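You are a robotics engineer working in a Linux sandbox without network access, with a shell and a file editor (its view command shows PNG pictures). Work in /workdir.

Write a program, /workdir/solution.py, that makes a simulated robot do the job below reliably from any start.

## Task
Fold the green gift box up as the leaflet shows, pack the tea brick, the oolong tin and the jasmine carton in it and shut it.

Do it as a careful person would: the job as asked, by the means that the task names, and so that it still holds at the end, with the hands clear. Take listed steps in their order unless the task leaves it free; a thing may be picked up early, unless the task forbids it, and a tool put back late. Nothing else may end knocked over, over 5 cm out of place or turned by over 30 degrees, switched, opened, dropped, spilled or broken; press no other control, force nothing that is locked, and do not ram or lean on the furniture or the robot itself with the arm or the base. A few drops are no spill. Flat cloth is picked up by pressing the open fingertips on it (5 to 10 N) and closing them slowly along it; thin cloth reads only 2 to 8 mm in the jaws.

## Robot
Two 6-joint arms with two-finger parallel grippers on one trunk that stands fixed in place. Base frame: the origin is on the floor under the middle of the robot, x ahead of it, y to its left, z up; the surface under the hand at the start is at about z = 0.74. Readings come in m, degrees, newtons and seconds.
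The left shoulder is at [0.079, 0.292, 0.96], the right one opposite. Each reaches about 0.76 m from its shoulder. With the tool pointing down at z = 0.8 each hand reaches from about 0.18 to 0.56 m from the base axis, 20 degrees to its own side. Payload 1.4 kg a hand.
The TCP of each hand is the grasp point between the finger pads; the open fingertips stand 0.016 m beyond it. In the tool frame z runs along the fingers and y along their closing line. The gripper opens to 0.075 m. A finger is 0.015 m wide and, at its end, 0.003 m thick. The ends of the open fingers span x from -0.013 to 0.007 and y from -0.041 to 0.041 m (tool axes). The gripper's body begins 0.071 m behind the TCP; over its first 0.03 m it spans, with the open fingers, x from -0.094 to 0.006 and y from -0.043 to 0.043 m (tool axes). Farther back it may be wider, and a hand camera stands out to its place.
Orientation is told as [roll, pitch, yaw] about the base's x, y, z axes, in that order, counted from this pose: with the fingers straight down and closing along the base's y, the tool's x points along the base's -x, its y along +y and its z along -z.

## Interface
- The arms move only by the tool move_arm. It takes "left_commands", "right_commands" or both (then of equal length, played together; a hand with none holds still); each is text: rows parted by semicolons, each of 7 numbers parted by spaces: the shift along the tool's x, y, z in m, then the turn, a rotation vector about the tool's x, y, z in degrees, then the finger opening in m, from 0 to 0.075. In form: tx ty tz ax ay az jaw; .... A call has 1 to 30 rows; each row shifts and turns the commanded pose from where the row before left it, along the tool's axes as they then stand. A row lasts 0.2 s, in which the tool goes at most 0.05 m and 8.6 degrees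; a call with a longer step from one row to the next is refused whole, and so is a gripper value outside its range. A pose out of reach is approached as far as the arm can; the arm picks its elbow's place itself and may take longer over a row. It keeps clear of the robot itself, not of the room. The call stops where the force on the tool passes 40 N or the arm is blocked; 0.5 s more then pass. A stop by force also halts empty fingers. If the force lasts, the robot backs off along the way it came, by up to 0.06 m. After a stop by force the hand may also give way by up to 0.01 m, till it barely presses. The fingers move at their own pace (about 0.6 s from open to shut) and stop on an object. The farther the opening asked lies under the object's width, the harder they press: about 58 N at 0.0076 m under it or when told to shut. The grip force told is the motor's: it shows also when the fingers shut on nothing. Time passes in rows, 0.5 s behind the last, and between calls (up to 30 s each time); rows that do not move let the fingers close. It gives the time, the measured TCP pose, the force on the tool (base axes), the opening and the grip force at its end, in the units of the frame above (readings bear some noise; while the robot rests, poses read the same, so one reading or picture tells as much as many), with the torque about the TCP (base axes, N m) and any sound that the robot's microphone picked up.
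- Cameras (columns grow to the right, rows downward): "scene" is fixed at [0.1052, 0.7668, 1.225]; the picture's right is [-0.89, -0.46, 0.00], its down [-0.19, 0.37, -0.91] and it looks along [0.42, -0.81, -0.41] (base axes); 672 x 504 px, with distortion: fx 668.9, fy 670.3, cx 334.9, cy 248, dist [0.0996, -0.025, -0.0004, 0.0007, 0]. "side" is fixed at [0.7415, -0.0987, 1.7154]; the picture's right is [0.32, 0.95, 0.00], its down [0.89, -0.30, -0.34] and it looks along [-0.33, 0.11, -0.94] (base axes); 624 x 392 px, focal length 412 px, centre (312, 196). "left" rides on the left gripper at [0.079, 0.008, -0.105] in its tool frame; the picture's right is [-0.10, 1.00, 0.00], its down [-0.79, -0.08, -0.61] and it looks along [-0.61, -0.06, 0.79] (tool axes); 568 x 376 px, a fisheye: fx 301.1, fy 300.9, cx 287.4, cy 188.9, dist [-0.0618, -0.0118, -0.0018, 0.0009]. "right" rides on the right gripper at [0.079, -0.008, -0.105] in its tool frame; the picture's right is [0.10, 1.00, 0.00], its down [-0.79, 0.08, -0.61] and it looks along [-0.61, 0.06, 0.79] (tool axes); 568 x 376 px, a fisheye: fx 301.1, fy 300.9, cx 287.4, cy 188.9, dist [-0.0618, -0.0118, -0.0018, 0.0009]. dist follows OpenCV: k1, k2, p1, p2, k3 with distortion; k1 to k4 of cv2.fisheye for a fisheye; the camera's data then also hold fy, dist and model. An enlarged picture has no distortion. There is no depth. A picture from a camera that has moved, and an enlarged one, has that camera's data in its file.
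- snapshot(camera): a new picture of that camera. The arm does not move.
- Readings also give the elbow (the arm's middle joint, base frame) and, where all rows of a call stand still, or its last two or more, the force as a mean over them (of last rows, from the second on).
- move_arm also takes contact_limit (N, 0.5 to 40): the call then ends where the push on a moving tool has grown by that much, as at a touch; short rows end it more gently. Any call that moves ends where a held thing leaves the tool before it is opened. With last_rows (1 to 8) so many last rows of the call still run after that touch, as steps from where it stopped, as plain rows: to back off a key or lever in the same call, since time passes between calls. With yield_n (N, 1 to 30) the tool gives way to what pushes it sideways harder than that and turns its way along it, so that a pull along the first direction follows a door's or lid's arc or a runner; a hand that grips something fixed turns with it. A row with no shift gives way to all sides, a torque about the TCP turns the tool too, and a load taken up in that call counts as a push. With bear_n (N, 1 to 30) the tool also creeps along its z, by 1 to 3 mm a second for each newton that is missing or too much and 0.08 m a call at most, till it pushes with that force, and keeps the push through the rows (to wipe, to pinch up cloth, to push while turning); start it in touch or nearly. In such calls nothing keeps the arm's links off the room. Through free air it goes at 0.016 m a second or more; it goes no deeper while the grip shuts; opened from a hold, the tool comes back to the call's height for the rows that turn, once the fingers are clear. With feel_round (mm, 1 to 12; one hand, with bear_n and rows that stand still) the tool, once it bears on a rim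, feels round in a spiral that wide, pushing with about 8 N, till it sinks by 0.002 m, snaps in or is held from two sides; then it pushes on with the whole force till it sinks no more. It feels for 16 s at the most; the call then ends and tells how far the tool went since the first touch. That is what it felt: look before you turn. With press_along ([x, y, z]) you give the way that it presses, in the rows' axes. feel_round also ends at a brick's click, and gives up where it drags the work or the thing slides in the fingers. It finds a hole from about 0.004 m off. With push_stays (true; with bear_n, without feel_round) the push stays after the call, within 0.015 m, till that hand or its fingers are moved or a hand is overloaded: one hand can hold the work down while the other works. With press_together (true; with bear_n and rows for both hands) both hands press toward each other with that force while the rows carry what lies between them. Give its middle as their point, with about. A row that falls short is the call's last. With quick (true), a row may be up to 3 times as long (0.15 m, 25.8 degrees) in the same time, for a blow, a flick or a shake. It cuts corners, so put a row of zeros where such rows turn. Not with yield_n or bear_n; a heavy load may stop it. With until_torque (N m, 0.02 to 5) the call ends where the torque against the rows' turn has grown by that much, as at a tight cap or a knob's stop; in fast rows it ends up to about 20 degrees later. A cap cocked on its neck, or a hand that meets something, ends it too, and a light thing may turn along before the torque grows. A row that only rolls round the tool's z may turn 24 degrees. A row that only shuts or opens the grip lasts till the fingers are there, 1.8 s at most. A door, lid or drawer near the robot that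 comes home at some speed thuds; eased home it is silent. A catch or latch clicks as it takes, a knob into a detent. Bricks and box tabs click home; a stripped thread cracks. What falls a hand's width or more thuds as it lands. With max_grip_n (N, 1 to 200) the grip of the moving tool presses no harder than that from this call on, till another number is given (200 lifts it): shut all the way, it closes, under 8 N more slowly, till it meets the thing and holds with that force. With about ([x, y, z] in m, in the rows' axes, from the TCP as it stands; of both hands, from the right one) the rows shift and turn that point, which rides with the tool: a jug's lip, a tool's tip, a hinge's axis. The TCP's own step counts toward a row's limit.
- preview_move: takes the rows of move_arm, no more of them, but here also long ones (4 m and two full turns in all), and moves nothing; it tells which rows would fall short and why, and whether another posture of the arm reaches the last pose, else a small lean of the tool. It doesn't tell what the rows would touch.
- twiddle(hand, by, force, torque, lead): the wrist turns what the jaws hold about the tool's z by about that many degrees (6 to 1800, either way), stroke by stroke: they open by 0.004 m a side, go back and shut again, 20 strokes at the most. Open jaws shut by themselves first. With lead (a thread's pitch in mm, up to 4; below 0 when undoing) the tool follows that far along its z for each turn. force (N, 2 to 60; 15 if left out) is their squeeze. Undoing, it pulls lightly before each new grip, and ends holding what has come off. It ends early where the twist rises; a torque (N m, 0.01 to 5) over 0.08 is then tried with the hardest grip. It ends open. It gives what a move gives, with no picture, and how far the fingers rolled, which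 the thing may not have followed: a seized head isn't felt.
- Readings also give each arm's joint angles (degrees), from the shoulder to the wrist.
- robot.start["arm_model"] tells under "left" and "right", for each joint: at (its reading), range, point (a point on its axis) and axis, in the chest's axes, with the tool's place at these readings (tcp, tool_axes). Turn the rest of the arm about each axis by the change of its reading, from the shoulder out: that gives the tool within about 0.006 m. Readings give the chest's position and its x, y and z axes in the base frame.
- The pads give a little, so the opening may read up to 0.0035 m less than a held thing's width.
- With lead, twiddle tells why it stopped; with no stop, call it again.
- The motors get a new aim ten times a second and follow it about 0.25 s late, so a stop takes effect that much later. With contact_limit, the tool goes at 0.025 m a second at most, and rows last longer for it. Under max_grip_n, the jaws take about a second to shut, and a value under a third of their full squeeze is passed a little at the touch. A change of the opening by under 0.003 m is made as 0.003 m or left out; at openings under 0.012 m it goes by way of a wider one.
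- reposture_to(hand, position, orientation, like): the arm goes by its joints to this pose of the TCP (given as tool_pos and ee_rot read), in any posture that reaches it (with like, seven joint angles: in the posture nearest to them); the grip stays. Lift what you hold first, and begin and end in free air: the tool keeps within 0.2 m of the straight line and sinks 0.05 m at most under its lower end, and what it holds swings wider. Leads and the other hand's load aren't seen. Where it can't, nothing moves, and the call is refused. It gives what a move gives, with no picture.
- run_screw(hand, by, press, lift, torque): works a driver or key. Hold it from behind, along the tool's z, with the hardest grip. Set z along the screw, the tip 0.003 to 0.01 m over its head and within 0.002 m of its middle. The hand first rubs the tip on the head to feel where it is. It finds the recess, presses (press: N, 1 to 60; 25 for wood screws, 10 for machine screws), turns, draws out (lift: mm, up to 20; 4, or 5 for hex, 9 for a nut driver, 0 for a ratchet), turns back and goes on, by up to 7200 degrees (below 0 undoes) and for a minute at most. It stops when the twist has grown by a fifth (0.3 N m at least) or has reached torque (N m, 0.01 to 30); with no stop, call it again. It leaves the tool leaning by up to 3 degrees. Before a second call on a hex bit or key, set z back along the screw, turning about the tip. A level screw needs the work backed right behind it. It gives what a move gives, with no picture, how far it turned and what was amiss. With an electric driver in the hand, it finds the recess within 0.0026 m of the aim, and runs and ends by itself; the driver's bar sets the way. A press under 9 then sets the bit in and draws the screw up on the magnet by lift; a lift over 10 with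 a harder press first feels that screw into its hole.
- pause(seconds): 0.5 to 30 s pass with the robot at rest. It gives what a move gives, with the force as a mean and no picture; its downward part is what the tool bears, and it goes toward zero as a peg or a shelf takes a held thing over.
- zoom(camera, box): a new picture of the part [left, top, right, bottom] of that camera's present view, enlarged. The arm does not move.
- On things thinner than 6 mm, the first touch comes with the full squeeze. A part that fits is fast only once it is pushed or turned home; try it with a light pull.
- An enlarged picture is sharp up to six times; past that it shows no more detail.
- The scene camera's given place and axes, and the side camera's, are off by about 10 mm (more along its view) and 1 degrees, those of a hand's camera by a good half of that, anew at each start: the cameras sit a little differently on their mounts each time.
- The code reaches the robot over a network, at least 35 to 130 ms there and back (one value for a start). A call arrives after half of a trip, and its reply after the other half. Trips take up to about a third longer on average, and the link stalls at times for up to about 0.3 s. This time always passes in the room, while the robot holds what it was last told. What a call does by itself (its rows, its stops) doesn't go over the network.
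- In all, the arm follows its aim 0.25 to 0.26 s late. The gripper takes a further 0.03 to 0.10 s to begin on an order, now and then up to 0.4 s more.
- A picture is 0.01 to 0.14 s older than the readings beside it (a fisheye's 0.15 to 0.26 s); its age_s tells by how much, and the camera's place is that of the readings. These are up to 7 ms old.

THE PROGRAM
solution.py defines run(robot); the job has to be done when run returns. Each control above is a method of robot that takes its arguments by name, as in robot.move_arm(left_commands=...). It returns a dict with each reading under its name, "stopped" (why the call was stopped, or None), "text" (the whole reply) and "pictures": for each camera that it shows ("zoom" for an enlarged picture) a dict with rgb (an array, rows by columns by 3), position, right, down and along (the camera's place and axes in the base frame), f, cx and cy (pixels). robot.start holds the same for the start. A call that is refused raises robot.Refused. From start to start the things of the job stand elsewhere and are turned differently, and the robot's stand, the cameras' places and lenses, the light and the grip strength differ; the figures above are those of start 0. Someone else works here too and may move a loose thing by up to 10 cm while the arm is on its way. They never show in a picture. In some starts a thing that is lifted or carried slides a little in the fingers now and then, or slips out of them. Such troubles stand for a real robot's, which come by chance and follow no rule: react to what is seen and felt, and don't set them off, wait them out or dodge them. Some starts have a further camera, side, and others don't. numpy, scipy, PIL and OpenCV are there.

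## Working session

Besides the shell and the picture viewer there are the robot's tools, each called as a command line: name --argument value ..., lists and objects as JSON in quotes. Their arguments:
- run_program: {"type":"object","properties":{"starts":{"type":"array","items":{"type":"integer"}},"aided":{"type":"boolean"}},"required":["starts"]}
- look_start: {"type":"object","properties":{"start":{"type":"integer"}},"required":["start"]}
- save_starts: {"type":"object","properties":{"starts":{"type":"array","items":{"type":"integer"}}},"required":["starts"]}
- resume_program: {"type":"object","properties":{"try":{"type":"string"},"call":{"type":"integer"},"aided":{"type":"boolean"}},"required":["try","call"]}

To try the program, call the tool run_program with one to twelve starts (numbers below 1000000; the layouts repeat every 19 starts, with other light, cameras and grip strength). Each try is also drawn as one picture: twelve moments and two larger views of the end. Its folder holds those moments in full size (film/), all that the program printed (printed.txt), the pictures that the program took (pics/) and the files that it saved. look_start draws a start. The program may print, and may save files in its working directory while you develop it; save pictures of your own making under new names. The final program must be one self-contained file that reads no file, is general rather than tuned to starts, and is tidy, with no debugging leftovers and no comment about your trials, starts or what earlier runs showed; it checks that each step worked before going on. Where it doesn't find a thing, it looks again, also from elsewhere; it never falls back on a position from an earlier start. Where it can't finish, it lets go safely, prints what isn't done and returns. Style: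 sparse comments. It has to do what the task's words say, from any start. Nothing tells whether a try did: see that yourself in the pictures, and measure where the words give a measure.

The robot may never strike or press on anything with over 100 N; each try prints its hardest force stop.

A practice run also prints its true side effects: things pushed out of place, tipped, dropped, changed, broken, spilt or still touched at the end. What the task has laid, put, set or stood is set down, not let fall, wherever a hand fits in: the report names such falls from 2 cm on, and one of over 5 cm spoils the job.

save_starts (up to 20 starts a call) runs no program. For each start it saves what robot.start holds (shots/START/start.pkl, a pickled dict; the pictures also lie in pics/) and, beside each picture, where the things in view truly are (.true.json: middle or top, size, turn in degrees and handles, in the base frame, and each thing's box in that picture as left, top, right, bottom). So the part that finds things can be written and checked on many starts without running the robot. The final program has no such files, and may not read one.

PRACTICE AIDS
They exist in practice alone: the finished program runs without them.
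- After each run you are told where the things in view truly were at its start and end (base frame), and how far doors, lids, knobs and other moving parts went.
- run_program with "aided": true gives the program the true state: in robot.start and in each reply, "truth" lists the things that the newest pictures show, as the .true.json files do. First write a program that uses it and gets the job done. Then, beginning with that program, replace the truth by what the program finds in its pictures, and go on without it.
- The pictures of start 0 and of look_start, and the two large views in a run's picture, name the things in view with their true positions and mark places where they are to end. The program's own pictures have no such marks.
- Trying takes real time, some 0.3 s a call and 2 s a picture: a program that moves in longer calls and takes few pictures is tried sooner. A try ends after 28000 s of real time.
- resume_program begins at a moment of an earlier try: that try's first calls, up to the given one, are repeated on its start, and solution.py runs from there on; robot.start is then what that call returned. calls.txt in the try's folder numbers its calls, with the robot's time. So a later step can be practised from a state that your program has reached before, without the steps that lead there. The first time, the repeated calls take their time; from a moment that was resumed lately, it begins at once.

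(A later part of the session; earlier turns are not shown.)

```bash
cd /workdir/dev; cat s40_rig.py s50_cal.py s60_job.py
```

```text
STIFFNESS = np.array([80., 80., 80., 10., 10., 10.])
TIP = np.array([0, 0, 0.016])
CAMERA = np.array([0.079, 0, -0.105])
OPEN = 0.075
FINGER_BALLS = np.array([(0, 2, 10, 8), (-8, 3, -4, 16), (-28, 5, -14, 16), (-50, 8, -28, 18), (-10, 8, -32, 20), (-78, 10, -42, 20)]) / 1000
HAND_BALLS = np.array([(x, y, -68, 26) for x in (-14, -44, -76) for y in (-22, 22)]
                      + [(-44, 0, -110, 36), (-44, 0, -165, 60), (30, 0, -118, 12), (55, 0, -118, 12), (87, 0, -116, 21)]) / 1000


class Way:
    """A waypoint: the tool's point `at` is at p with the attitude R and pushes with `force`."""

    def __init__(self, R, p, force=(0, 0, 0), jaw=None, at=TIP):
        self.at, self.force, self.jaw = np.asarray(at, float), np.asarray(force, float), jaw
        self.pose = pose(R, p - R @ self.at)


class Arm:
    def __init__(self, name, start):
        self.name, self.side = name, 1 if name == LEFT else -1
        self.chain = Chain(start['arm_model'][name], np.array(start['chest position']))
        self.offset, self.mount = np.zeros(6), np.zeros(6)
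        self.read(start)
        self.goal, self.target, self.jaw, self.lost = self.q, self.q, self.width, False

    def read(self, reply):
        get = lambda key: np.array(reply[f'{self.name}_{key}'])
        R = Rotation.from_euler('xyz', get('ee_rot'), degrees=True).as_matrix() @ DOWN
        self.q = self.chain.ik(pose(R, get('tool_pos')), np.radians(get('joint angles')[Chain.MOVING]))[0]
        self.width = float(get('grip_width'))

    @property
    def pose(self):
        return self.chain.fk(self.q + self.offset)

    def place(self, at=TIP):
        return apply(self.pose, at)

    def solve(self, M, seed=None):
        """Joint readings for the true tool pose M, leaning a little at a joint's end; None if it is out of reach."""
        limits = self.chain.limits + self.offset[:, None] + (0.035, -0.035)
        q = self.chain.ik(M, (self.target if seed is None else seed) + self.offset, limits)[0]
        q, metres, radians = self.chain.ik(M, q, limits, 0.02)
        return q - self.offset if metres < 1e-3 and radians < 0.25 else None

    def lead(self, q, force, at):
        """How far the soft joints must be told beyond q to push with this force."""
        M, J, _ = self.chain.full(q)
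        return J.T @ np.r_[force, np.cross(M[:3, :3] @ at, force)] / STIFFNESS

    def spheres(self, q):
        """Middles and radii of balls that enclose the hand and the forearm."""
        M, _, joints = self.chain.full(q + self.offset)
        balls = np.r_[HAND_BALLS, FINGER_BALLS + (0, self.jaw / 2, 0, 0), FINGER_BALLS * (1, -1, 1, 1) - (0, self.jaw / 2, 0, 0)]
        forearm = np.linspace(joints[3], joints[2], 6)
        return np.r_[apply(M, balls[:, :3]), forearm], np.r_[balls[:, 3], np.full(6, 0.045)]

    def levers(self, at):
        M, J, _ = self.chain.full(self.q)
        return J[:3].T + np.cross(J[3:].T, M[:3, :3] @ at)

    def give(self, direction, at):
        """How far the point `at` gives way for each newton along this direction."""
        return ((self.levers(at) @ direction) ** 2 / STIFFNESS).sum()

    def push(self, at=TIP):
        """The force with which the point `at` pushes, from how far the joints trail their command."""
        weight = 1 / np.array([.5, .5, .5, .08, .08, .08])
        return np.linalg.lstsq(self.levers(at) * weight[:, None], STIFFNESS * (self.goal - self.q) * weight, rcond=None)[0]


class Rig:
    """Moves both soft arms by their joints."""

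    def __init__(self, robot):
        self.robot = robot
        self.arms = {name: Arm(name, robot.start) for name in (LEFT, RIGHT)}
        self.heard, self.carrying = '', False

    def call(self, control, **args):
        reply = getattr(self.robot, control)(**args)
        if 'left_tool_pos' in reply:
            for arm in self.arms.values():
                arm.read(reply)
        self.heard += reply['text']
        return reply

    def go(self, ways, **options):
        """ways: for each hand a Way or a list of them; the lists are played side by side."""
        paths = {}
        for hand, way in ways.items():
            arm, paths[hand] = self.arms[hand], []
            q, jaw = arm.target, arm.jaw
            for w in way if isinstance(way, list) else [way]:
                q, jaw = arm.solve(w.pose, q), jaw if w.jaw is None else w.jaw
                if q is None:
                    raise Hitch(f'the {hand} hand cannot reach a pose that it needs')
                paths[hand].append((q + arm.lead(q, w.force, w.at), jaw))
            arm.target = q
        if not self.play(paths, **options):
            raise Hitch('a move was stopped')

    def play(self, paths, step=0.03, turn=7., hold=0, **options):
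        """Plays lists of (joints, jaw); tells whether the arms were told all of it."""
        rows = {hand: [(self.arms[hand].goal, self.arms[hand].jaw)] for hand in paths}
        for i in range(max(map(len, paths.values()))):
            ends, count = {hand: path[min(i, len(path) - 1)] for hand, path in paths.items()}, 1
            for hand, (q, _) in ends.items():
                along = [self.arms[hand].chain.fk(x) for x in np.linspace(rows[hand][-1][0], q, 7)]
                for a, b in zip(along, along[1:]):
                    d = untwist(inv(a) @ b) * 6
                    count = max(count, np.linalg.norm(d[:3]) / step, np.degrees(np.linalg.norm(d[3:])) / turn)
            for hand, (q, jaw) in ends.items():
                rows[hand] += [(x, jaw) for x in np.linspace(rows[hand][-1][0], q, int(np.ceil(count)) + 1)[1:]]
        for hand in rows:
            rows[hand] += rows[hand][-1:] * hold
        for first in range(0, len(rows[hand]) - 1, 30):
            texts = {}
            for hand in rows:
                arm, part = self.arms[hand], rows[hand][first:first + 31]
                poses = [arm.chain.fk(q) for q, _ in part]
                steps = [untwist(inv(a) @ b) for a, b in zip(poses, poses[1:])]
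                texts[hand + '_commands'] = ';'.join(' '.join(f'{v:.6f}' for v in (*d[:3], *np.degrees(d[3:]), jaw))
                                                     for d, (_, jaw) in zip(steps, part[1:]))
                arm.goal, arm.jaw = part[-1]
            reply = self.call('move_arm', **texts, **options)
            if 'left the tool' in (reply['stopped'] or '') and not self.carrying:
                row = first + int(re.search(r'row (\d+)', reply['stopped'])[1])
                rest = {hand: rows[hand][row:] if hand in rows else [(arm.goal, arm.jaw)] for hand, arm in self.arms.items()}
                for arm in self.arms.values():
                    arm.goal = arm.q
                return self.play(rest, step=step, turn=turn, **options)
            short = [hand for hand in self.arms if reply['stopped'] or f'{hand} hand out of reach' in reply['text']]
            for hand in short:
                arm = self.arms[hand]
                arm.goal, arm.target, arm.lost = arm.q, arm.q, True
            if short:
                return False
        return True

    def jaws(self, hand, opening, **options):
        return self.play({hand: [(self.arms[hand].goal, opening)]}, **options)

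    def settle(self, *hands):
        """Takes up what friction has left between free hands and their targets."""
        arms = [self.arms[hand] for hand in hands]
        return self.play({a.name: [(a.goal + np.clip(a.target - a.q, -0.015, 0.015), a.jaw)] for a in arms})


def finger_outline(side, rows=slice(None)):
    """Corners of an open finger, in tool axes."""
    section = [(5.5, 14, 2.4), (-6, 14, 2.4), (6, -10, 6.5), (-38, -10, 6.5), (7, -55, 22), (-94, -55, 22), (-94, -39, 20)]
    return np.array([(x, side * (37.5 + y), z) for x, z, thick in section[rows] for y in (0, thick)]) / 1000


def find_fingertips(pictures, mount):
    """(point in tool axes, pixel) of each open fingertip that stands out in all the pictures."""
    brightest = np.log(np.max([cv2.blur(p.rgb.sum(2, dtype=np.float32), (2, 2)) for p in pictures], 0) + 40)
    found = []
    for side in (-1, 1):
        corners = finger_outline(side, slice(4))
        uv = pictures[0].project(corners, mount)
        u, v = uv[0].astype(int)
        shape = np.ones((112, 112), np.float32)
        cv2.fillConvexPoly(shape, cv2.convexHull(np.round((uv - (u - 14, v - 10)) * 4 - 0.5).astype(np.int32)), 0)
        shape = cv2.resize(shape, (28, 28), interpolation=cv2.INTER_AREA)
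        score = cv2.matchTemplate(brightest[v - 45:v + 53, u - 49:u + 49], shape, cv2.TM_CCOEFF_NORMED)
        _, best, _, at = cv2.minMaxLoc(cv2.resize(score, None, fx=5, fy=5, interpolation=cv2.INTER_CUBIC))
        if best > 0.85:
            found.append((corners[0], uv[0] + (np.array(at) - 2) / 5 - 35.5))
    return found


class Calibration:
    """Joint offsets, camera mounts and the blank's poses, from the hand cameras' views of the flat blank."""
    SPREAD = np.r_[[0.05] * 6, 0.006, 0.006, 0.012, [0.008] * 3]

    def __init__(self, rig):
        self.rig, self.views, self.places, self.guesses = rig, [], [], []
        self.pictures, self.tips = {hand: [] for hand in rig.arms}, {}

    def moved(self, guess):
        self.places.append(np.r_[guess[:2, 3], np.radians(yaw_of(guess))])
        self.guesses.append(self.places[-1])
        self.rig.box = guess

    def add(self, hand, picture, camera, info):
        arm = self.rig.arms[hand]
        spread = np.linalg.inv(info + np.eye(6)) * 4 + np.diag([0.0006] * 3 + [0.002] * 3) ** 2
        whiten = np.linalg.cholesky(np.linalg.inv(spread)).T
        mount = inv(arm.chain.fk(arm.q)) @ picture.pose
        self.views.append((arm, arm.q, mount, camera, whiten, len(self.places) - 1))
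        self.pictures[hand].append(picture)
        self.tips[arm] = picture, mount, find_fingertips(self.pictures[hand], mount)
        self.solve()

    def solve(self):
        left, right = self.rig.arms[LEFT], self.rig.arms[RIGHT]

        def residuals(x):
            out, own = [], {left: x[:12], right: x[12:24]}
            for arm, q, mount, camera, whiten, place in self.views:
                bx, by, yaw = x[25 + 3 * place:28 + 3 * place]
                seen = flat_pose(bx, by, np.degrees(yaw), x[24]) @ camera
                out.append(whiten @ untwist(inv(seen) @ arm.chain.fk(q + own[arm][:6]) @ mount @ twist(own[arm][6:])))
            for arm, (picture, mount, tips) in self.tips.items():
                out += [np.r_[(picture.project(p, mount @ twist(own[arm][6:])) - uv) / (0.5, 1), np.zeros(4)] for p, uv in tips]
            return np.concatenate(out)

        x = np.r_[left.offset, left.mount, right.offset, right.mount, self.rig.box[2, 3], np.ravel(self.places)]
        prior = np.r_[np.zeros(24), TABLE, np.ravel(self.guesses)]
        firm = np.r_[self.SPREAD, self.SPREAD, 0.0005, [0.05, 0.05, 0.1] * len(self.places)] ** -2
        for _ in range(2):
            r = residuals(x)
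            J = np.array([residuals(x + d) - r for d in np.eye(len(x)) * 1e-6]).T / 1e-6
            weight = np.ones(len(r))
            for _ in range(8):
                step = -np.linalg.solve(J.T @ (J * weight[:, None]) + np.diag(firm), J.T @ (weight * r) + firm * (x - prior))
                self.misfit = ((r + J @ step).reshape(-1, 6) ** 2).mean(1)
                weight = np.repeat(1 / (1 + self.misfit / 4), 6)
            x = x + step
        left.offset, left.mount, right.offset, right.mount = x[:24].reshape(4, 6)
        self.places = list(x[25:].reshape(-1, 3))
        bx, by, yaw = self.places[-1]
        self.rig.box = flat_pose(bx, by, np.degrees(yaw), x[24])


class Job(Rig):
    def __init__(self, robot):
        super().__init__(robot)
        self.box, self.angles = np.eye(4), dict.fromkeys(NAMES, 0.)
        self.calibration = Calibration(self)

    def shoot(self, camera):
        """A picture and the camera's best known pose in the base frame."""
        picture = Picture(self.call('snapshot', camera=camera)['pictures'][camera])
        if camera not in self.arms:
            return picture, picture.pose
        arm = self.arms[camera]
        return picture, arm.pose @ inv(arm.chain.fk(arm.q)) @ picture.pose @ twist(arm.mount)

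    def obstacles(self, hand):
        """Points on the box, the table, the robot's trunk and the other arm."""
        other = self.arms[LEFT if hand == RIGHT else RIGHT]
        middles, radii = other.spheres(other.q)
        shell = middles[:, None] + radii[:, None, None] * np.r_[np.eye(3), -np.eye(3)]
        return cKDTree(np.r_[apply(self.box, box_points(self.angles)), shell.reshape(-1, 3), FURNITURE])

    def clearance(self, hand, q, obstacles):
        middles, radii = self.arms[hand].spheres(q)
        return (np.minimum(obstacles.query(middles)[0], middles[:, 2] - TABLE - 0.02) - radii).min()

    def ease(self, hand, *ways):
        """How easily the hand gets there: the least of its joints' slack and its room, as a share of enough."""
        arm, least = self.arms[hand], 1
        for way in ways:
            q = arm.solve(way.pose, arm.chain.rest)
            if q is None:
                return -1
            middles, radii = arm.spheres(q)
            room = (cKDTree(FURNITURE).query(middles)[0] - radii).min()
            least = min(np.abs(q[:, None] - arm.chain.limits).min() / 0.15, room / 0.03, least)
        return least

    def route(self, hand, way):
        """Joint poses that lead to the waypoint, over the box if the straight way is not clear."""
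        arm, obstacles, best = self.arms[hand], self.obstacles(hand), (-1, None)

        def detours(M):
            x, y, z = apply(M, TIP)
            lifted, high = pose(p=(0, 0, 0.07)) @ M, Way(rot(Y, -35) @ DOWN, (np.clip(x, 0.34, 0.45), y, TABLE + 0.27)).pose
            return [], [lifted], [high], [lifted, high]

        for rise in detours(arm.pose):
            for fall in detours(way.pose):
                stops = [arm.q]
                for M in rise + fall[::-1] + [way.pose]:
                    stops.append(arm.solve(M, stops[-1]))
                    if stops[-1] is None:
                        break
                else:
                    gaps = [self.clearance(hand, q, obstacles) for a, b in zip(stops, stops[1:]) for q in np.linspace(a, b, 9)]
                    gap = min(min(gaps) - min(gaps[0], gaps[-1], 0.02), 0) - 0.0005 * len(stops)
                    best = max(best, (gap, stops[1:]), key=lambda option: option[0])
                    if gap > -0.0025:
                        return best[1]
        return best[1]

    def travel(self, ways):
        """Moves free hands to their waypoints, one after the other."""
        for hand, way in ways.items():
            arm = self.arms[hand]
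            for _ in range(3):
                stops, lost = self.route(hand, way), arm.lost
                if stops is None:
                    raise Hitch(f'the {hand} hand cannot reach a pose that it needs')
                if lost:
                    arm.goal = arm.q
                arm.target, arm.lost = stops[-1], False
                path = [(q, arm.jaw) for q in stops[:-1]] + [(stops[-1], arm.jaw if way.jaw is None else way.jaw)]
                if self.play({hand: path}, step=0.04, turn=8):
                    if lost:
                        arm.goal = arm.q
                        self.play({hand: path[-1:]})
                    break
            else:
                raise Hitch(f'the way of the {hand} hand is blocked')

    def lookout(self, hand):
        """Where the hand stands aside and its camera overlooks the work."""
        eye = np.array([0.25, 0.27 * self.arms[hand].side, TABLE + 0.345])
        return Way(attitude((0.385, 0, TABLE + 0.05) - eye, -X) @ rot(Y, 18), eye, jaw=OPEN, at=CAMERA)

    def parked(self, hand):
        arm = self.arms[hand]
        return np.linalg.norm((arm.pose - self.lookout(hand).pose)[:3, 3]) < 0.02 and arm.jaw == OPEN and not arm.lost

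    def park(self, *hands):
        for hand in sorted(hands or self.arms, key=lambda hand: -self.arms[hand].place()[2]):
            if not self.parked(hand):
                self.travel({hand: self.lookout(hand)})

    def withdraw(self):
        """Takes the load off both hands, lets go of the card and draws the fingers back along themselves."""
        busy = [arm for arm in self.arms.values() if arm.place()[2] < TABLE + 0.22]
        for arm in busy:
            self.play({arm.name: [(arm.q, arm.width + 0.02 * (0.0012 < arm.width < 0.05))]}, hold=2, max_grip_n=200)
        for arm in busy:
            back = arm.chain.ik(pose(p=0.025 * Z) @ arm.chain.fk(arm.q) @ pose(p=-0.06 * Z), arm.q)[0]
            self.play({arm.name: [(back, arm.jaw)]}, step=0.015)
            arm.target = back

    def view_flat(self, hand, view=None):
        picture, camera = view or self.shoot(hand)
        camera = inv(self.box) @ camera
        best = (None, None, 0)
        for nudge in ((0, 0), (.08, 0), (-.08, 0), (0, .08), (0, -.08)):
            fit = fit_flat(picture, fit_flat(picture, camera @ twist(np.r_[0, 0, 0, nudge, 0]))[0], (8, 5, 3, 3))
            best = max(best, fit, key=lambda f: f[2])
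            if best[2] > 350:
                break
        if best[2] > 200:
            self.calibration.add(hand, picture, *best[:2])
        return best[2] > 200

    def locate_blank(self, *cameras):
        self.park()
        views = {camera: self.shoot(camera) for camera in (LEFT, RIGHT) + cameras}
        self.calibration.moved(find_blank(views.values())[0])
        return sum(self.view_flat(hand, views[hand]) for hand in self.arms)

    def viewpoint(self, hand, target, yaw, lean, pitch, distance):
        """The tool pose from which the hand's camera looks at the target."""
        side = self.arms[hand].side
        R = rot(X, -lean * side) @ rot(Y, pitch) @ rot(Z, -yaw * side) @ DOWN
        return Way(R, target - R @ (-0.61, 0, 0.79) * distance, at=CAMERA)

    def calibrate(self, count):
        for hand, arm in self.arms.items():
            done = 0
            for view in VIEWPOINTS:
                for pull in (0, 0.06, 0.12):
                    way = self.viewpoint(hand, apply(self.box, CENTROID) + pull * arm.side * Y, *view)
                    if arm.solve(way.pose) is not None and way.pose[0, 3] > 0.2:
                        with suppress(Hitch):
                            self.go({hand: way}, step=0.04, turn=8, hold=1)
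                            done += self.view_flat(hand)
                        break
                if done == count:
                    break
            self.park(hand)

    def finger(self, hand, p, force=(0, 0, 0), lean=25):
        """Shut fingers that point down at p (base frame), leaning to their own side."""
        return Way(attitude((0.15, -self.arms[hand].side * np.tan(np.radians(lean)), -1), -X), p, force, jaw=0)

    def slide_blank(self, goal):
        """One stroke of two fingertips that takes the flat blank toward the goal."""
        start, turn = self.box, wrap(yaw_of(goal) - yaw_of(self.box))
        turn += np.clip(turn / 2, -6, 6)  # the fingertips slip a little
        share = 1 / np.ceil(abs(turn) / 50 + 1e-6)
        first, last = apply(start, CENTROID), apply(goal, CENTROID)
        track = [pose(rot(Z, yaw_of(start) + turn * u), first + (last - first) * u) @ pose(p=-CENTROID)
                 for u in np.linspace(0, share, 6)]
        spots = np.array([apply(M, SPOTS) for M in track])
        off = np.abs(spots[..., 0] - 0.39).max(0)
        apart = (spots[:, :, None, 1] - spots[:, None, :, 1]).min(0)
        left, right = (np.array([min(self.ease(hand, self.finger(hand, a), self.finger(hand, b)), 0.8) for a, b in zip(*spots[::5])])
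                       for hand in self.arms)
        merit = np.minimum(apart, 0.24) - 0.2 * apart - 1.2 * np.maximum(off[:, None], off) + 0.6 * (left[:, None] + right)
        pair = np.unravel_index(np.argmax(merit), merit.shape)
        lines = {hand: spots[:, k] for hand, k in zip(self.arms, pair)}
        self.go({hand: [self.finger(hand, line[0] + lift * Z) for lift in (0.06, 0.012)] for hand, line in lines.items()})
        self.go({hand: self.finger(hand, line[0], -5 * Z) for hand, line in lines.items()}, step=0.01)
        for hand, line in lines.items():
            line += self.arms[hand].place() - line[0]
        pull = {hand: unit(line[-1] - line[-2]) * 2.5 - 5 * Z for hand, line in lines.items()}
        self.go({hand: [self.finger(hand, b, unit(b - a) * 2.5 - 5 * Z) for a, b in zip(line, line[1:])]
                 for hand, line in lines.items()}, step=0.012)
        for _ in range(3 * (share == 1)):
            lag = {hand: (line[-1] - self.arms[hand].place()) * (1, 1, 0) for hand, line in lines.items()}
            if np.abs(list(lag.values())).max() > 0.005:
                pull = {hand: pull[hand] + np.clip(lag[hand] * 150, -2, 2) for hand in lines}
                self.go({hand: self.finger(hand, line[-1], pull[hand]) for hand, line in lines.items()}, step=0.008)
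        self.go({hand: [self.finger(hand, arm.place() + lift * Z) for lift in (0.002, 0.06)] for hand, arm in self.arms.items()},
                step=0.015)


FURNITURE = np.array([(x, y, z) for y in np.arange(-0.37, 0.38, 0.02) for x, z in ((0.15, 0.85), (0.15, 0.875), (0.15, 0.9), (0.12, 0.9))])
SPOTS = np.array([(x, y, 0.003) for x, y in [(0, -.08), (0, 0), (0, .08), (0, .16), (0, .2), (0, .24)]]
                 + [(s * x, y, 0.003) for s in (-1, 1) for x, y in
                    [(.06, -.08), (.06, 0), (.06, .08), (.06, .14), (.06, .19), (.05, .24), (.12, -.025), (.12, .025), (.18, -.02), (.18, .02)]])
VIEWPOINTS = [(20, 35, -5, .27), (60, 15, 0, .24), (125, 0, -15, .27), (80, -15, 0, .25), (40, -10, 20, .26),
              (-25, 0, 15, .28), (0, 10, 15, .24), (110, 15, -30, .33), (60, 30, -20, .3), (45, 25, -20, .35)]
```

```bash
cd /workdir/dev; cat s70_fold.py s80_pack.py
```

```text
class Folder(Job):
    def crease(self, name):
        return Crease(self.box, name, self.angles)

    def pinch(self, hand, name, length, tilt, grip, pitch=0, x=0.):
        """Takes a lying panel between its crease and its edge and tips the hand to raise it."""
        crease, arm = self.crease(name), self.arms[hand]
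        inside = min((OPEN - length) * 0.6, 0.013)

        def way(tip, width, inside, press=0., lift=0., jaw=None, share=0.):
            R = crease.astride(90 + tip, pitch)
            inner = finger(R, -crease.out, width)
            way = Way(R, crease.point(180, inside, x) + (HALF + lift) * Z, -press * Z, jaw, inner)
            way.at = inner + (TIP - inner) * share
            return way

        self.travel({hand: way(-3, OPEN, inside, lift=0.065, jaw=OPEN)})
        self.go({hand: way(-3, OPEN, inside, lift=0.004)})
        self.settle(hand)
        self.go({hand: way(-3, OPEN, inside, 22, share=0.2)}, step=0.01)
        self.go({hand: way(-3, length + inside - 0.002, inside - 0.002, 22, jaw=0.03, share=0.2)}, hold=5, max_grip_n=min(grip, 16))
        if arm.width > length * np.cos(np.radians(self.angles[name])) - 0.008:
            for tip, force in ((10, min(grip, 16)), (tilt, grip)):
                self.go({hand: way(tip, arm.width, 0.003, 21)}, step=0.005, turn=3, max_grip_n=force)
            self.call('pause', seconds=4)
        else:
            tilt = 0
        self.go({hand: way(tilt, OPEN, 0.006, 2, jaw=OPEN)}, hold=2)
        self.go({hand: [way(0, OPEN, inside, lift=0.01), way(0, OPEN, inside, lift=0.08)]}, max_grip_n=200)

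    def sweep(self, hand, crease, start, end, way, force=0., inward=0., stride=10):
        """Pushes a panel round along way(angle), harder wherever it lags, and tells how far it got."""
        arm, angle = self.arms[hand], start
        for _ in range(20):
            asked = min(angle + stride, end + 1)
            aim, normal = way(asked), crease.ray(asked + 90)
            aim.force = force * (normal - inward * crease.ray(asked))
            self.go({hand: aim}, step=0.012)
            lag = (apply(aim.pose, aim.at) - arm.place(aim.at)) @ normal
            angle = asked - np.degrees(lag / crease.radius(arm.place(aim.at)))
            if angle > end - 1.5 or arm.push(aim.at) @ normal > 20:
                break
            force = max(force + min(lag / arm.give(normal, aim.at), 4), 0)
        return angle

    def tuck_height(self):
        return apply(panel_frames(self.angles)['tuck'], (0, 0.267, 0))[2]

    def fold_back_wall(self, end):
        """The left hand holds the base while the right one gets under the lid and lays the back wall over."""
        crease, rest = self.crease('back'), self.angles['back']
        lying = rest < 42

        def holder(lift, press=0.):
            spot = crease.point(180, 0.07 if lying else 0.097, 0.01)
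            return Way(crease.astride(124 if lying else 142, 10), spot + (HALF + lift) * Z, -press * Z, 0)

        def under(radius, angle, tool, force=0., gap=0.):
            return Way(crease.astride(tool, 10), crease.point(angle, radius, 0.01, 0.004 + gap), force * crease.ray(angle + 90), 0)

        def pusher(angle, radius=0.046, force=0., gap=0.):
            return under(radius, angle, np.interp(angle, (65, 110, 155), (28, 32, 68)), force, gap)

        self.go({LEFT: [holder(0.08), holder(0.01)]})
        self.go({LEFT: holder(0, 12 if lying else 9)}, step=0.01)
        if lying:
            low = np.interp(self.tuck_height(), (0.008, 0.02), (2.1, 3.4))
            self.go({RIGHT: [under(0.25, 18, 36), under(0.228, low + 1, 36)]})
            self.go({RIGHT: under(0.226, low, 36)})
            self.settle(RIGHT)
            self.go({RIGHT: under(0.201, low + 0.6, 36)}, step=0.005)
            arc = [(0.185, 15, 33), (0.168, 35, 25), (0.152, 55, 24), (0.145, 75, 25), (0.145, 95, 28), (0.145, 114, 32)]
            self.go({RIGHT: [under(*a, 2) for a in arc]}, step=0.02)
            self.call('pause', seconds=4)
            self.go({RIGHT: [under(*a) for a in arc[:1:-1]] + [under(0.2, 30, 35)]})
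        else:
            self.go({RIGHT: [under(0.2, 30, 35), pusher(rest, 0.045, gap=0.02), pusher(rest, gap=0.005)]})
            self.settle(RIGHT)
            reached = self.sweep(RIGHT, crease, max(rest, 65), end, pusher)
            self.call('pause', seconds=8)
            self.go({RIGHT: [pusher(angle) for angle in np.linspace(reached, 60, 6)] + [under(0.2, 30, 35)]}, step=0.015)
        self.go({LEFT: [holder(0.002), holder(0.06)]}, step=0.015)

    def fold_front_wall(self, end):
        """The left hand takes the front wall by its faces and lays it over; the right one keeps the box from sliding."""
        crease, back, rest = self.crease('front'), self.crease('back'), self.angles['front']

        def grip(angle, radius=0.043, jaw=0., down=0.):
            return Way(crease.astride(max(angle, 38), 22), crease.point(angle, radius, 0.015), -down * Z, jaw)

        def pusher(angle, tool=None, jaw=0.03):
            R = crease.astride(tool or np.interp(angle, (120, 155), (95, 72)), 22)
            return Way(R, crease.point(angle, 0.046, 0.015, 0.002), jaw=jaw, at=finger(R, crease.out, jaw))

        def stop(gap, lift, force=(0, 0, 0)):
            return Way(back.astride(33, 10), back.point(0, 0.004 + gap, 0.015) + lift * Z, force, 0)

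        self.go({LEFT: [grip(max(rest, 50), 0.12, 0.026), grip(rest, 0.075, 0.026), grip(rest, jaw=0.026)],
                 RIGHT: [stop(0.12, 0.1), stop(0.03, 0.02), stop(0.008, 0.004)]})
        self.settle(LEFT, RIGHT)
        self.go({LEFT: grip(max(rest, 38), down=4)}, hold=4)
        self.go({LEFT: [grip(a, down=np.interp(a, (40, 90, 118), (5, 8, 12))) for a in np.linspace(max(rest, 38), 118, 7)]},
                step=0.008, turn=5)
        self.go({RIGHT: [stop(0, 0.002, -2 * back.out), stop(0, 0, -3 * back.out - 6 * Z)]}, step=0.005)
        self.go({LEFT: [pusher(120, 116, 0.012), pusher(120, 116, 0.012), pusher(122)]}, turn=5)
        reached = self.sweep(LEFT, crease, 122, end, pusher, 1.5, 0.15)
        self.call('pause', seconds=8)
        self.go({LEFT: [pusher(a) for a in np.linspace(reached, 95, 5)] + [grip(90, jaw=0.03), grip(90, 0.1, 0.03)]}, step=0.012)
        self.go({RIGHT: [stop(0.006, 0.006), stop(0.12, 0.1)]})

    def at(self, x, y, z=0.):
        return apply(self.box, (x, y, z))

    def aim(self, along, stalk):
        return attitude(self.box[:3, :3] @ along, self.box[:3, :3] @ stalk)

    def turn_box(self, goal):
        """The right hand takes the front wall by its faces and slides the box round to the goal."""
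        crease, start = self.crease('front'), self.box
        turn = wrap(yaw_of(goal) - yaw_of(start))

        def way(share, lift=0., jaw=0.):
            box = pose(rot(Z, turn * share) @ start[:3, :3], start[:3, 3] + share * (goal - start)[:3, 3])
            spot = apply(box @ inv(start), crease.point(self.angles['front'], 0.042)) + 0.04 * box[:3, 0]
            return Way(attitude(-Z, box[:3, 0]), spot + lift * Z, jaw=jaw)

        self.travel({RIGHT: way(0, 0.06, 0.035)})
        self.go({RIGHT: way(0, jaw=0.035)})
        self.settle(RIGHT)
        self.jaws(RIGHT, 0)
        held = self.arms[RIGHT].width > 0.001
        if held:
            self.go({RIGHT: [way(u) for u in np.linspace(0, 1, 6)]}, step=0.015, turn=6)
            self.box = goal
        self.jaws(RIGHT, 0.035)
        self.go({RIGHT: way(float(held), 0.09, 0.035)})

    def hold_base(self, side, x=0.025, jaw=0.054):
        """The hand on this side pins the base, its open jaws propping the long walls; returns the ways that let go."""
        hand, R = RIGHT if side > 0 else LEFT, self.aim((-side * 0.5, 0, -1), side * X)

        def way(back, lift, jaw, press=0.):
            return Way(R, self.at(side * (x + back), 0, 0.003 + lift), -press * Z, jaw, TIP + 0.006 * X)

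        self.travel({hand: way(0.07, 0.1, 0.03)})
        self.go({hand: way(0, 0.008, 0.03)})
        self.settle(hand)
        self.go({hand: way(0, -0.001, jaw, 3)}, step=0.005)
        self.go({hand: way(0, 0, jaw, 21)}, step=0.01)
        return {hand: [way(0, 0, jaw, 2), way(0, 0.012, 0.03), way(0.07, 0.1, 0.03)]}

    def fold_ear(self, name, end, nudge=False):
        """A fingertip swings the ear round past its place, so that it springs back to a right angle."""
        (kind, side), crease, rest = name, self.crease(name), self.angles[name]
        hand, back = RIGHT if side > 0 else LEFT, kind == 'back ear'

        def way(angle, gap=0., lift=0.):
            yaw = np.interp(angle, (-25, 60, 152), (-10, 5, 42) if back else (5, -5, -15))
            roll = np.interp(angle, (60, 152), (-45, -63)) if back else np.interp(angle, (-25, 60), (-18, 0))
            along = rot(Z, -yaw * side) @ rot(Y, -side * (43 if back else 55)) @ (-side * X)
            R = self.aim(along, rot(along, roll * side) @ Z)
            p = crease.point(angle, 0.038, 0, np.interp(angle, (0, 90), (0.014, 0.005)) + gap)
            return Way(R, p + crease.ahead * (TABLE + 0.031 + lift - p[2]), jaw=0)

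        self.travel({hand: way(rest, 0.03, 0.06)})
        self.go({hand: way(rest, 0.015)})
        self.go({hand: [way(a) for a in np.linspace(rest, end, 10)]}, step=0.012)
        self.settle(hand)
        self.call('pause', seconds=7)
        self.go({hand: [way(a) for a in np.linspace(end, 80, 5)] + [way(70, 0.02, 0.08)]}, step=0.015)

    def roll(self, side):
        """One hand holds the box by its front wall; the other gets under the side wall and rolls it into the slots."""
        hand, other = (RIGHT, LEFT)[::side]
        a, start, across = self.angles, self.box, self.box[:3, 0] * side
        wall, front = lambda: self.crease(('outer', side)), self.crease('front')

        def holder(angle, radius=0.03, jaw=0., tip=0., press=0.):
            turn, heel = rot(start[:3, 0], -tip), apply(start, (0, 0.055, 0))
            R = attitude(across * 0.5 - front.ray(angle), -across)
            return Way(turn @ R, heel + turn @ (front.point(angle, radius) - across * 0.045 - heel), -press * Z, jaw)

        def track():
            self.box = pose(p=0.85 * across * ((self.arms[other].place() - anchor) @ across)) @ start

        def nudge(angle, x=0.112):
            return Way(wall().astride(38), self.crease('back').point(angle, 0.112, 0, 0.008) + x * across, jaw=0)

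        def scoop(radius, lift):
            return Way(wall().astride(38, 20), wall().point(0, radius, -0.02) + lift * Z, jaw=0)

        def lifter(angle, radius=0.045, lift=0.):
            R = wall().astride(max(angle - 16, 32), 20)
            return Way(R, wall().point(angle, radius, -0.02, 0.002) + lift * Z, jaw=0.07, at=finger(R, across, 0.07))

        def way(outer, top, inner, tool, jaw=None, radius=0.04, force=0., lift=0.):
            fold = Crease(self.box, ('inner', side), {('outer', side): outer, ('top', side): top})
            R, p = wall().astride(tool, 20), fold.point(inner, radius, -0.02, 0.002)
            if jaw is None:
                jaw = ((wall().origin - p) @ across + HALF) / np.sin(np.radians(tool))
            return Way(R, p + lift * Z, force * fold.ray(inner + 80), jaw, finger(R, -across, jaw))

        self.heard = ''
        self.travel({other: holder(a['front'], 0.09, 0.035)})
        self.go({other: holder(a['front'], jaw=0.035)})
        self.settle(other)
        self.jaws(other, 0)
        if self.arms[other].width < 0.001:
            raise Hitch('the front wall was missed')
        anchor = self.arms[other].place()
        self.go({other: [holder(91), holder(91, press=8)]}, step=0.008)
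        if a['back'] < 84:
            behind = min(a['back'], 80) - 9
            self.travel({hand: nudge(behind, 0.16)})
            self.go({hand: nudge(behind)})
            self.go({hand: nudge(99)}, step=0.012, hold=3)
            self.go({hand: [nudge(behind), nudge(behind, 0.16)]})
        if a['top', side] + a['inner', side] < 50:
            self.travel({hand: scoop(0.15, 0.05)})
            self.go({hand: scoop(0.14, 0.005)})
            self.settle(hand)
            self.go({other: [holder(90), holder(90, tip=13)]}, step=0.008)
            self.go({hand: scoop(0.11, 0.004)}, step=0.008)
            self.go({other: [holder(90, press=2), holder(90, press=14)]}, step=0.008)
            track()
            self.go({hand: [way(15, 4, 4, 35, 0), way(35, 7, 7, 33, 0), way(55, 8, 8, 33, 0, 0.035), way(75, 8, 8, 35, 0, 0.028),
                            way(90, 8, 8, 40, 0, 0.025), way(90, 20, 12, 50, 0, 0.025, 2), way(90, 35, 12, 65, 0, 0.025, 2)]}, step=0.012)
            track()
            self.go({hand: [way(90, 35, 12, 65, jaw, 0.025, 1) for jaw in np.linspace(0.004, 0.052, 13)]})
            track()
            self.go({hand: way(90, 68, 12, 70, 0.052, 0.025, 2)}, step=0.008)
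        else:
            low = max(a['outer', side] - 18, 9)
            self.go({other: holder(90, press=14)}, step=0.008)
            track()
            self.travel({hand: lifter(low, 0.1, 0.03)})
            self.go({hand: [lifter(low, 0.08)] + [lifter(angle) for angle in np.linspace(low, 92, 7)]}, step=0.01)
        for hem in range(100, 181, 10):
            radius, tool = np.interp(hem, (100, 135, 180), (0.027, 0.046, 0.04)), np.interp(hem, (100, 140, 180), (74, 83, 90))
            top = np.interp(hem, (130, 170), (90, 72))
            track()
            self.go({hand: way(90, top, hem - top, tool, radius=radius, force=3)}, step=0.008)
        for _ in range(20):
            self.go({hand: way(90, 70, 110, 90, 0.002, 0.04)}, hold=4)
            if self.arms[hand].width < 0.0105:
                break
        for jaw in (0.0095, 0.0101, 0.009, 0.0098, 0.0106):
            if self.heard.count('click') < 2:
                self.go({hand: way(90, 90, 90, 90, 0.004, 0.05)}, hold=3)
                self.jaws(hand, jaw, hold=4)
        jaw = 0.03 if 'click' in self.heard else OPEN
        self.go({hand: way(90, 90, 90, 90, jaw, 0.05)}, hold=2)
        self.go({hand: way(90, 90, 90, 90, jaw, 0.05, lift=0.07), other: holder(90)}, step=0.015)
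        self.go({other: [holder(90, jaw=0.035)] * 3 + [holder(90, 0.11, 0.035)]}, step=0.02)

    def press_wall(self, side):
        """A fingertip on the rolled wall pushes its tabs down into the slots."""
        hand, R = RIGHT if side > 0 else LEFT, self.aim((0, 0.35, -1), side * X)
        way = lambda lift, press=0.: Way(R, self.at(side * 0.0875, -0.01, 0.062 + lift), -press * Z, 0, TIP + 0.001 * X)
        self.travel({hand: way(0.05)})
        self.go({hand: way(0.006)})
        self.settle(hand)
        self.go({hand: [way(0, 3), way(0, 22)]}, step=0.008, hold=2)
        self.go({hand: [way(0), way(0.05)]}, step=0.015)


def finger(R, toward, width):
    """The inside of that fingertip which lies on the side `toward`, in tool axes."""
    return TIP + Y * np.sign(R[:, 1] @ toward) * width / 2


class Packer(Folder):
    def grip(self, item, pitch, lift=0., jaw=None, press=0.):
        """The fingers on the long sides of an item, the wrist drawn back along it by pitch."""
        R = item[:3, :3] @ attitude((0, np.tan(np.radians(pitch)), -1), -Y)
        return Way(R, apply(item, (0, -0.008, 0.008 + lift)), -press * Z, jaw)

    def best_grip(self, hand, item, pitches=(15, 30, 0, -20, 44), skews=(0, 15, -15, 30, -30)):
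        """(ease, how the jaws are turned on the item, pitch). Skewed jaws square the item as they shut."""
        best = (-2,)
        for skew in skews:
            for turn in (skew, skew + 180) if item[0, 1] > 0 else (skew + 180, skew):
                for pitch in pitches:
                    M = item @ pose(rot(Z, turn))
                    best = max(best, (self.ease(hand, self.grip(M, pitch), self.grip(M, pitch, 0.06)), turn, pitch), key=lambda o: o[0])
                    if best[0] > 0.7:
                        return best
        return best

    def take(self, hand, name, turn, pitch):
        """Grips the item where it is seen from just above it; returns the pose gripped, or None if it is not held."""
        arm = self.arms[hand]
        self.travel({hand: self.grip(self.items[name] @ pose(rot(Z, turn)), pitch, 0.07, OPEN)})
        if not self.spot_item(hand, name):
            return None
        item = self.items[name] @ pose(rot(Z, turn))
        self.go({hand: [self.grip(item, pitch, 0.04, 0.072), self.grip(item, pitch)]}, step=0.02)
        self.settle(hand)
        self.jaws(hand, 0, max_grip_n=35)
        self.carrying = 0.033 < arm.width < (0.056 if turn % 180 else 0.044)
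        if not self.carrying:
            self.release(hand, item, pitch, OPEN)
        return item if self.carrying else None

    def release(self, hand, place, pitch, opening):
        self.carrying = False
        self.go({hand: self.grip(place, pitch, jaw=opening)}, hold=3, max_grip_n=200)
        self.go({hand: self.grip(place, pitch, 0.09)}, step=0.02)

    def carry(self, hand, name, turn, pitch, deliver):
        """Takes an item and delivers it; after a hitch, an item that is still held goes back where it was."""
        item, arm = self.take(hand, name, turn, pitch), self.arms[hand]
        if item is None:
            return
        try:
            deliver(item)
        except Hitch:
            self.carrying = arm.width > 0.03
            if not self.carrying:
                raise
            here = pose(item[:3, :3], (*arm.place()[:2], TABLE))
            self.go({hand: Way(arm.pose[:3, :3], here[:3, 3] + 0.09 * Z)}, step=0.015)
            self.bring(hand, pitch, here, item, 0.08)

    def bring(self, hand, pitch, start, spot, lift):
        self.go({hand: [self.grip(M, pitch, lift) for M in between(start, spot)]})
        self.go({hand: self.grip(spot, pitch, press=2)}, step=0.012)
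        self.release(hand, spot, pitch, 0.066)

    def shift(self, hand, name, turn, pitch, spot):
        """Carries an item low over the table to the spot."""
        self.carry(hand, name, turn, pitch, lambda item: self.bring(hand, pitch, item, spot, 0.035))

    def pack(self, hand, name, lowered, slid):
        """Lowers an item into the box at x = lowered and slides it along the floor."""
        arm, inside = self.arms[hand], lambda x, y=-0.003: self.box @ pose(p=(x, y, 0.003))

        def deliver(item):
            beside, over = inside(-0.19 * arm.side, -0.014), inside(lowered, -0.014)
            low = [self.grip(M, 30, lift) for M, lift in zip(between(item, beside), (0.02, 0.03, 0.04, 0.06, 0.078))]
            self.go({hand: low + [self.grip(M, 30, 0.075) for M in between(beside, over)[1:]]})
            self.go({hand: self.grip(inside(lowered), 30, 0.068)}, step=0.012)
            self.settle(hand)
            self.go({hand: self.grip(inside(lowered), 30, 0.003)}, step=0.012)
            if arm.place()[2] > self.box[2, 3] + 0.024:
                raise Hitch('the item does not go down into the box')
            place = inside(slid, 0.006)
            self.go({hand: [self.grip(place, 30, 0.002), self.grip(place, 30, press=2)]}, step=0.008)
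            self.release(hand, place, 30, 0.046)

        self.carry(hand, name, self.best_grip(hand, self.items[name], [30], [0])[1], 30, deliver)


def between(start, end, count=5):
    turn = wrap(yaw_of(end) - yaw_of(start))
    return [pose(rot(Z, yaw_of(start) + u * turn), (start + u * (end - start))[:3, 3]) for u in np.linspace(0, 1, count)]
```

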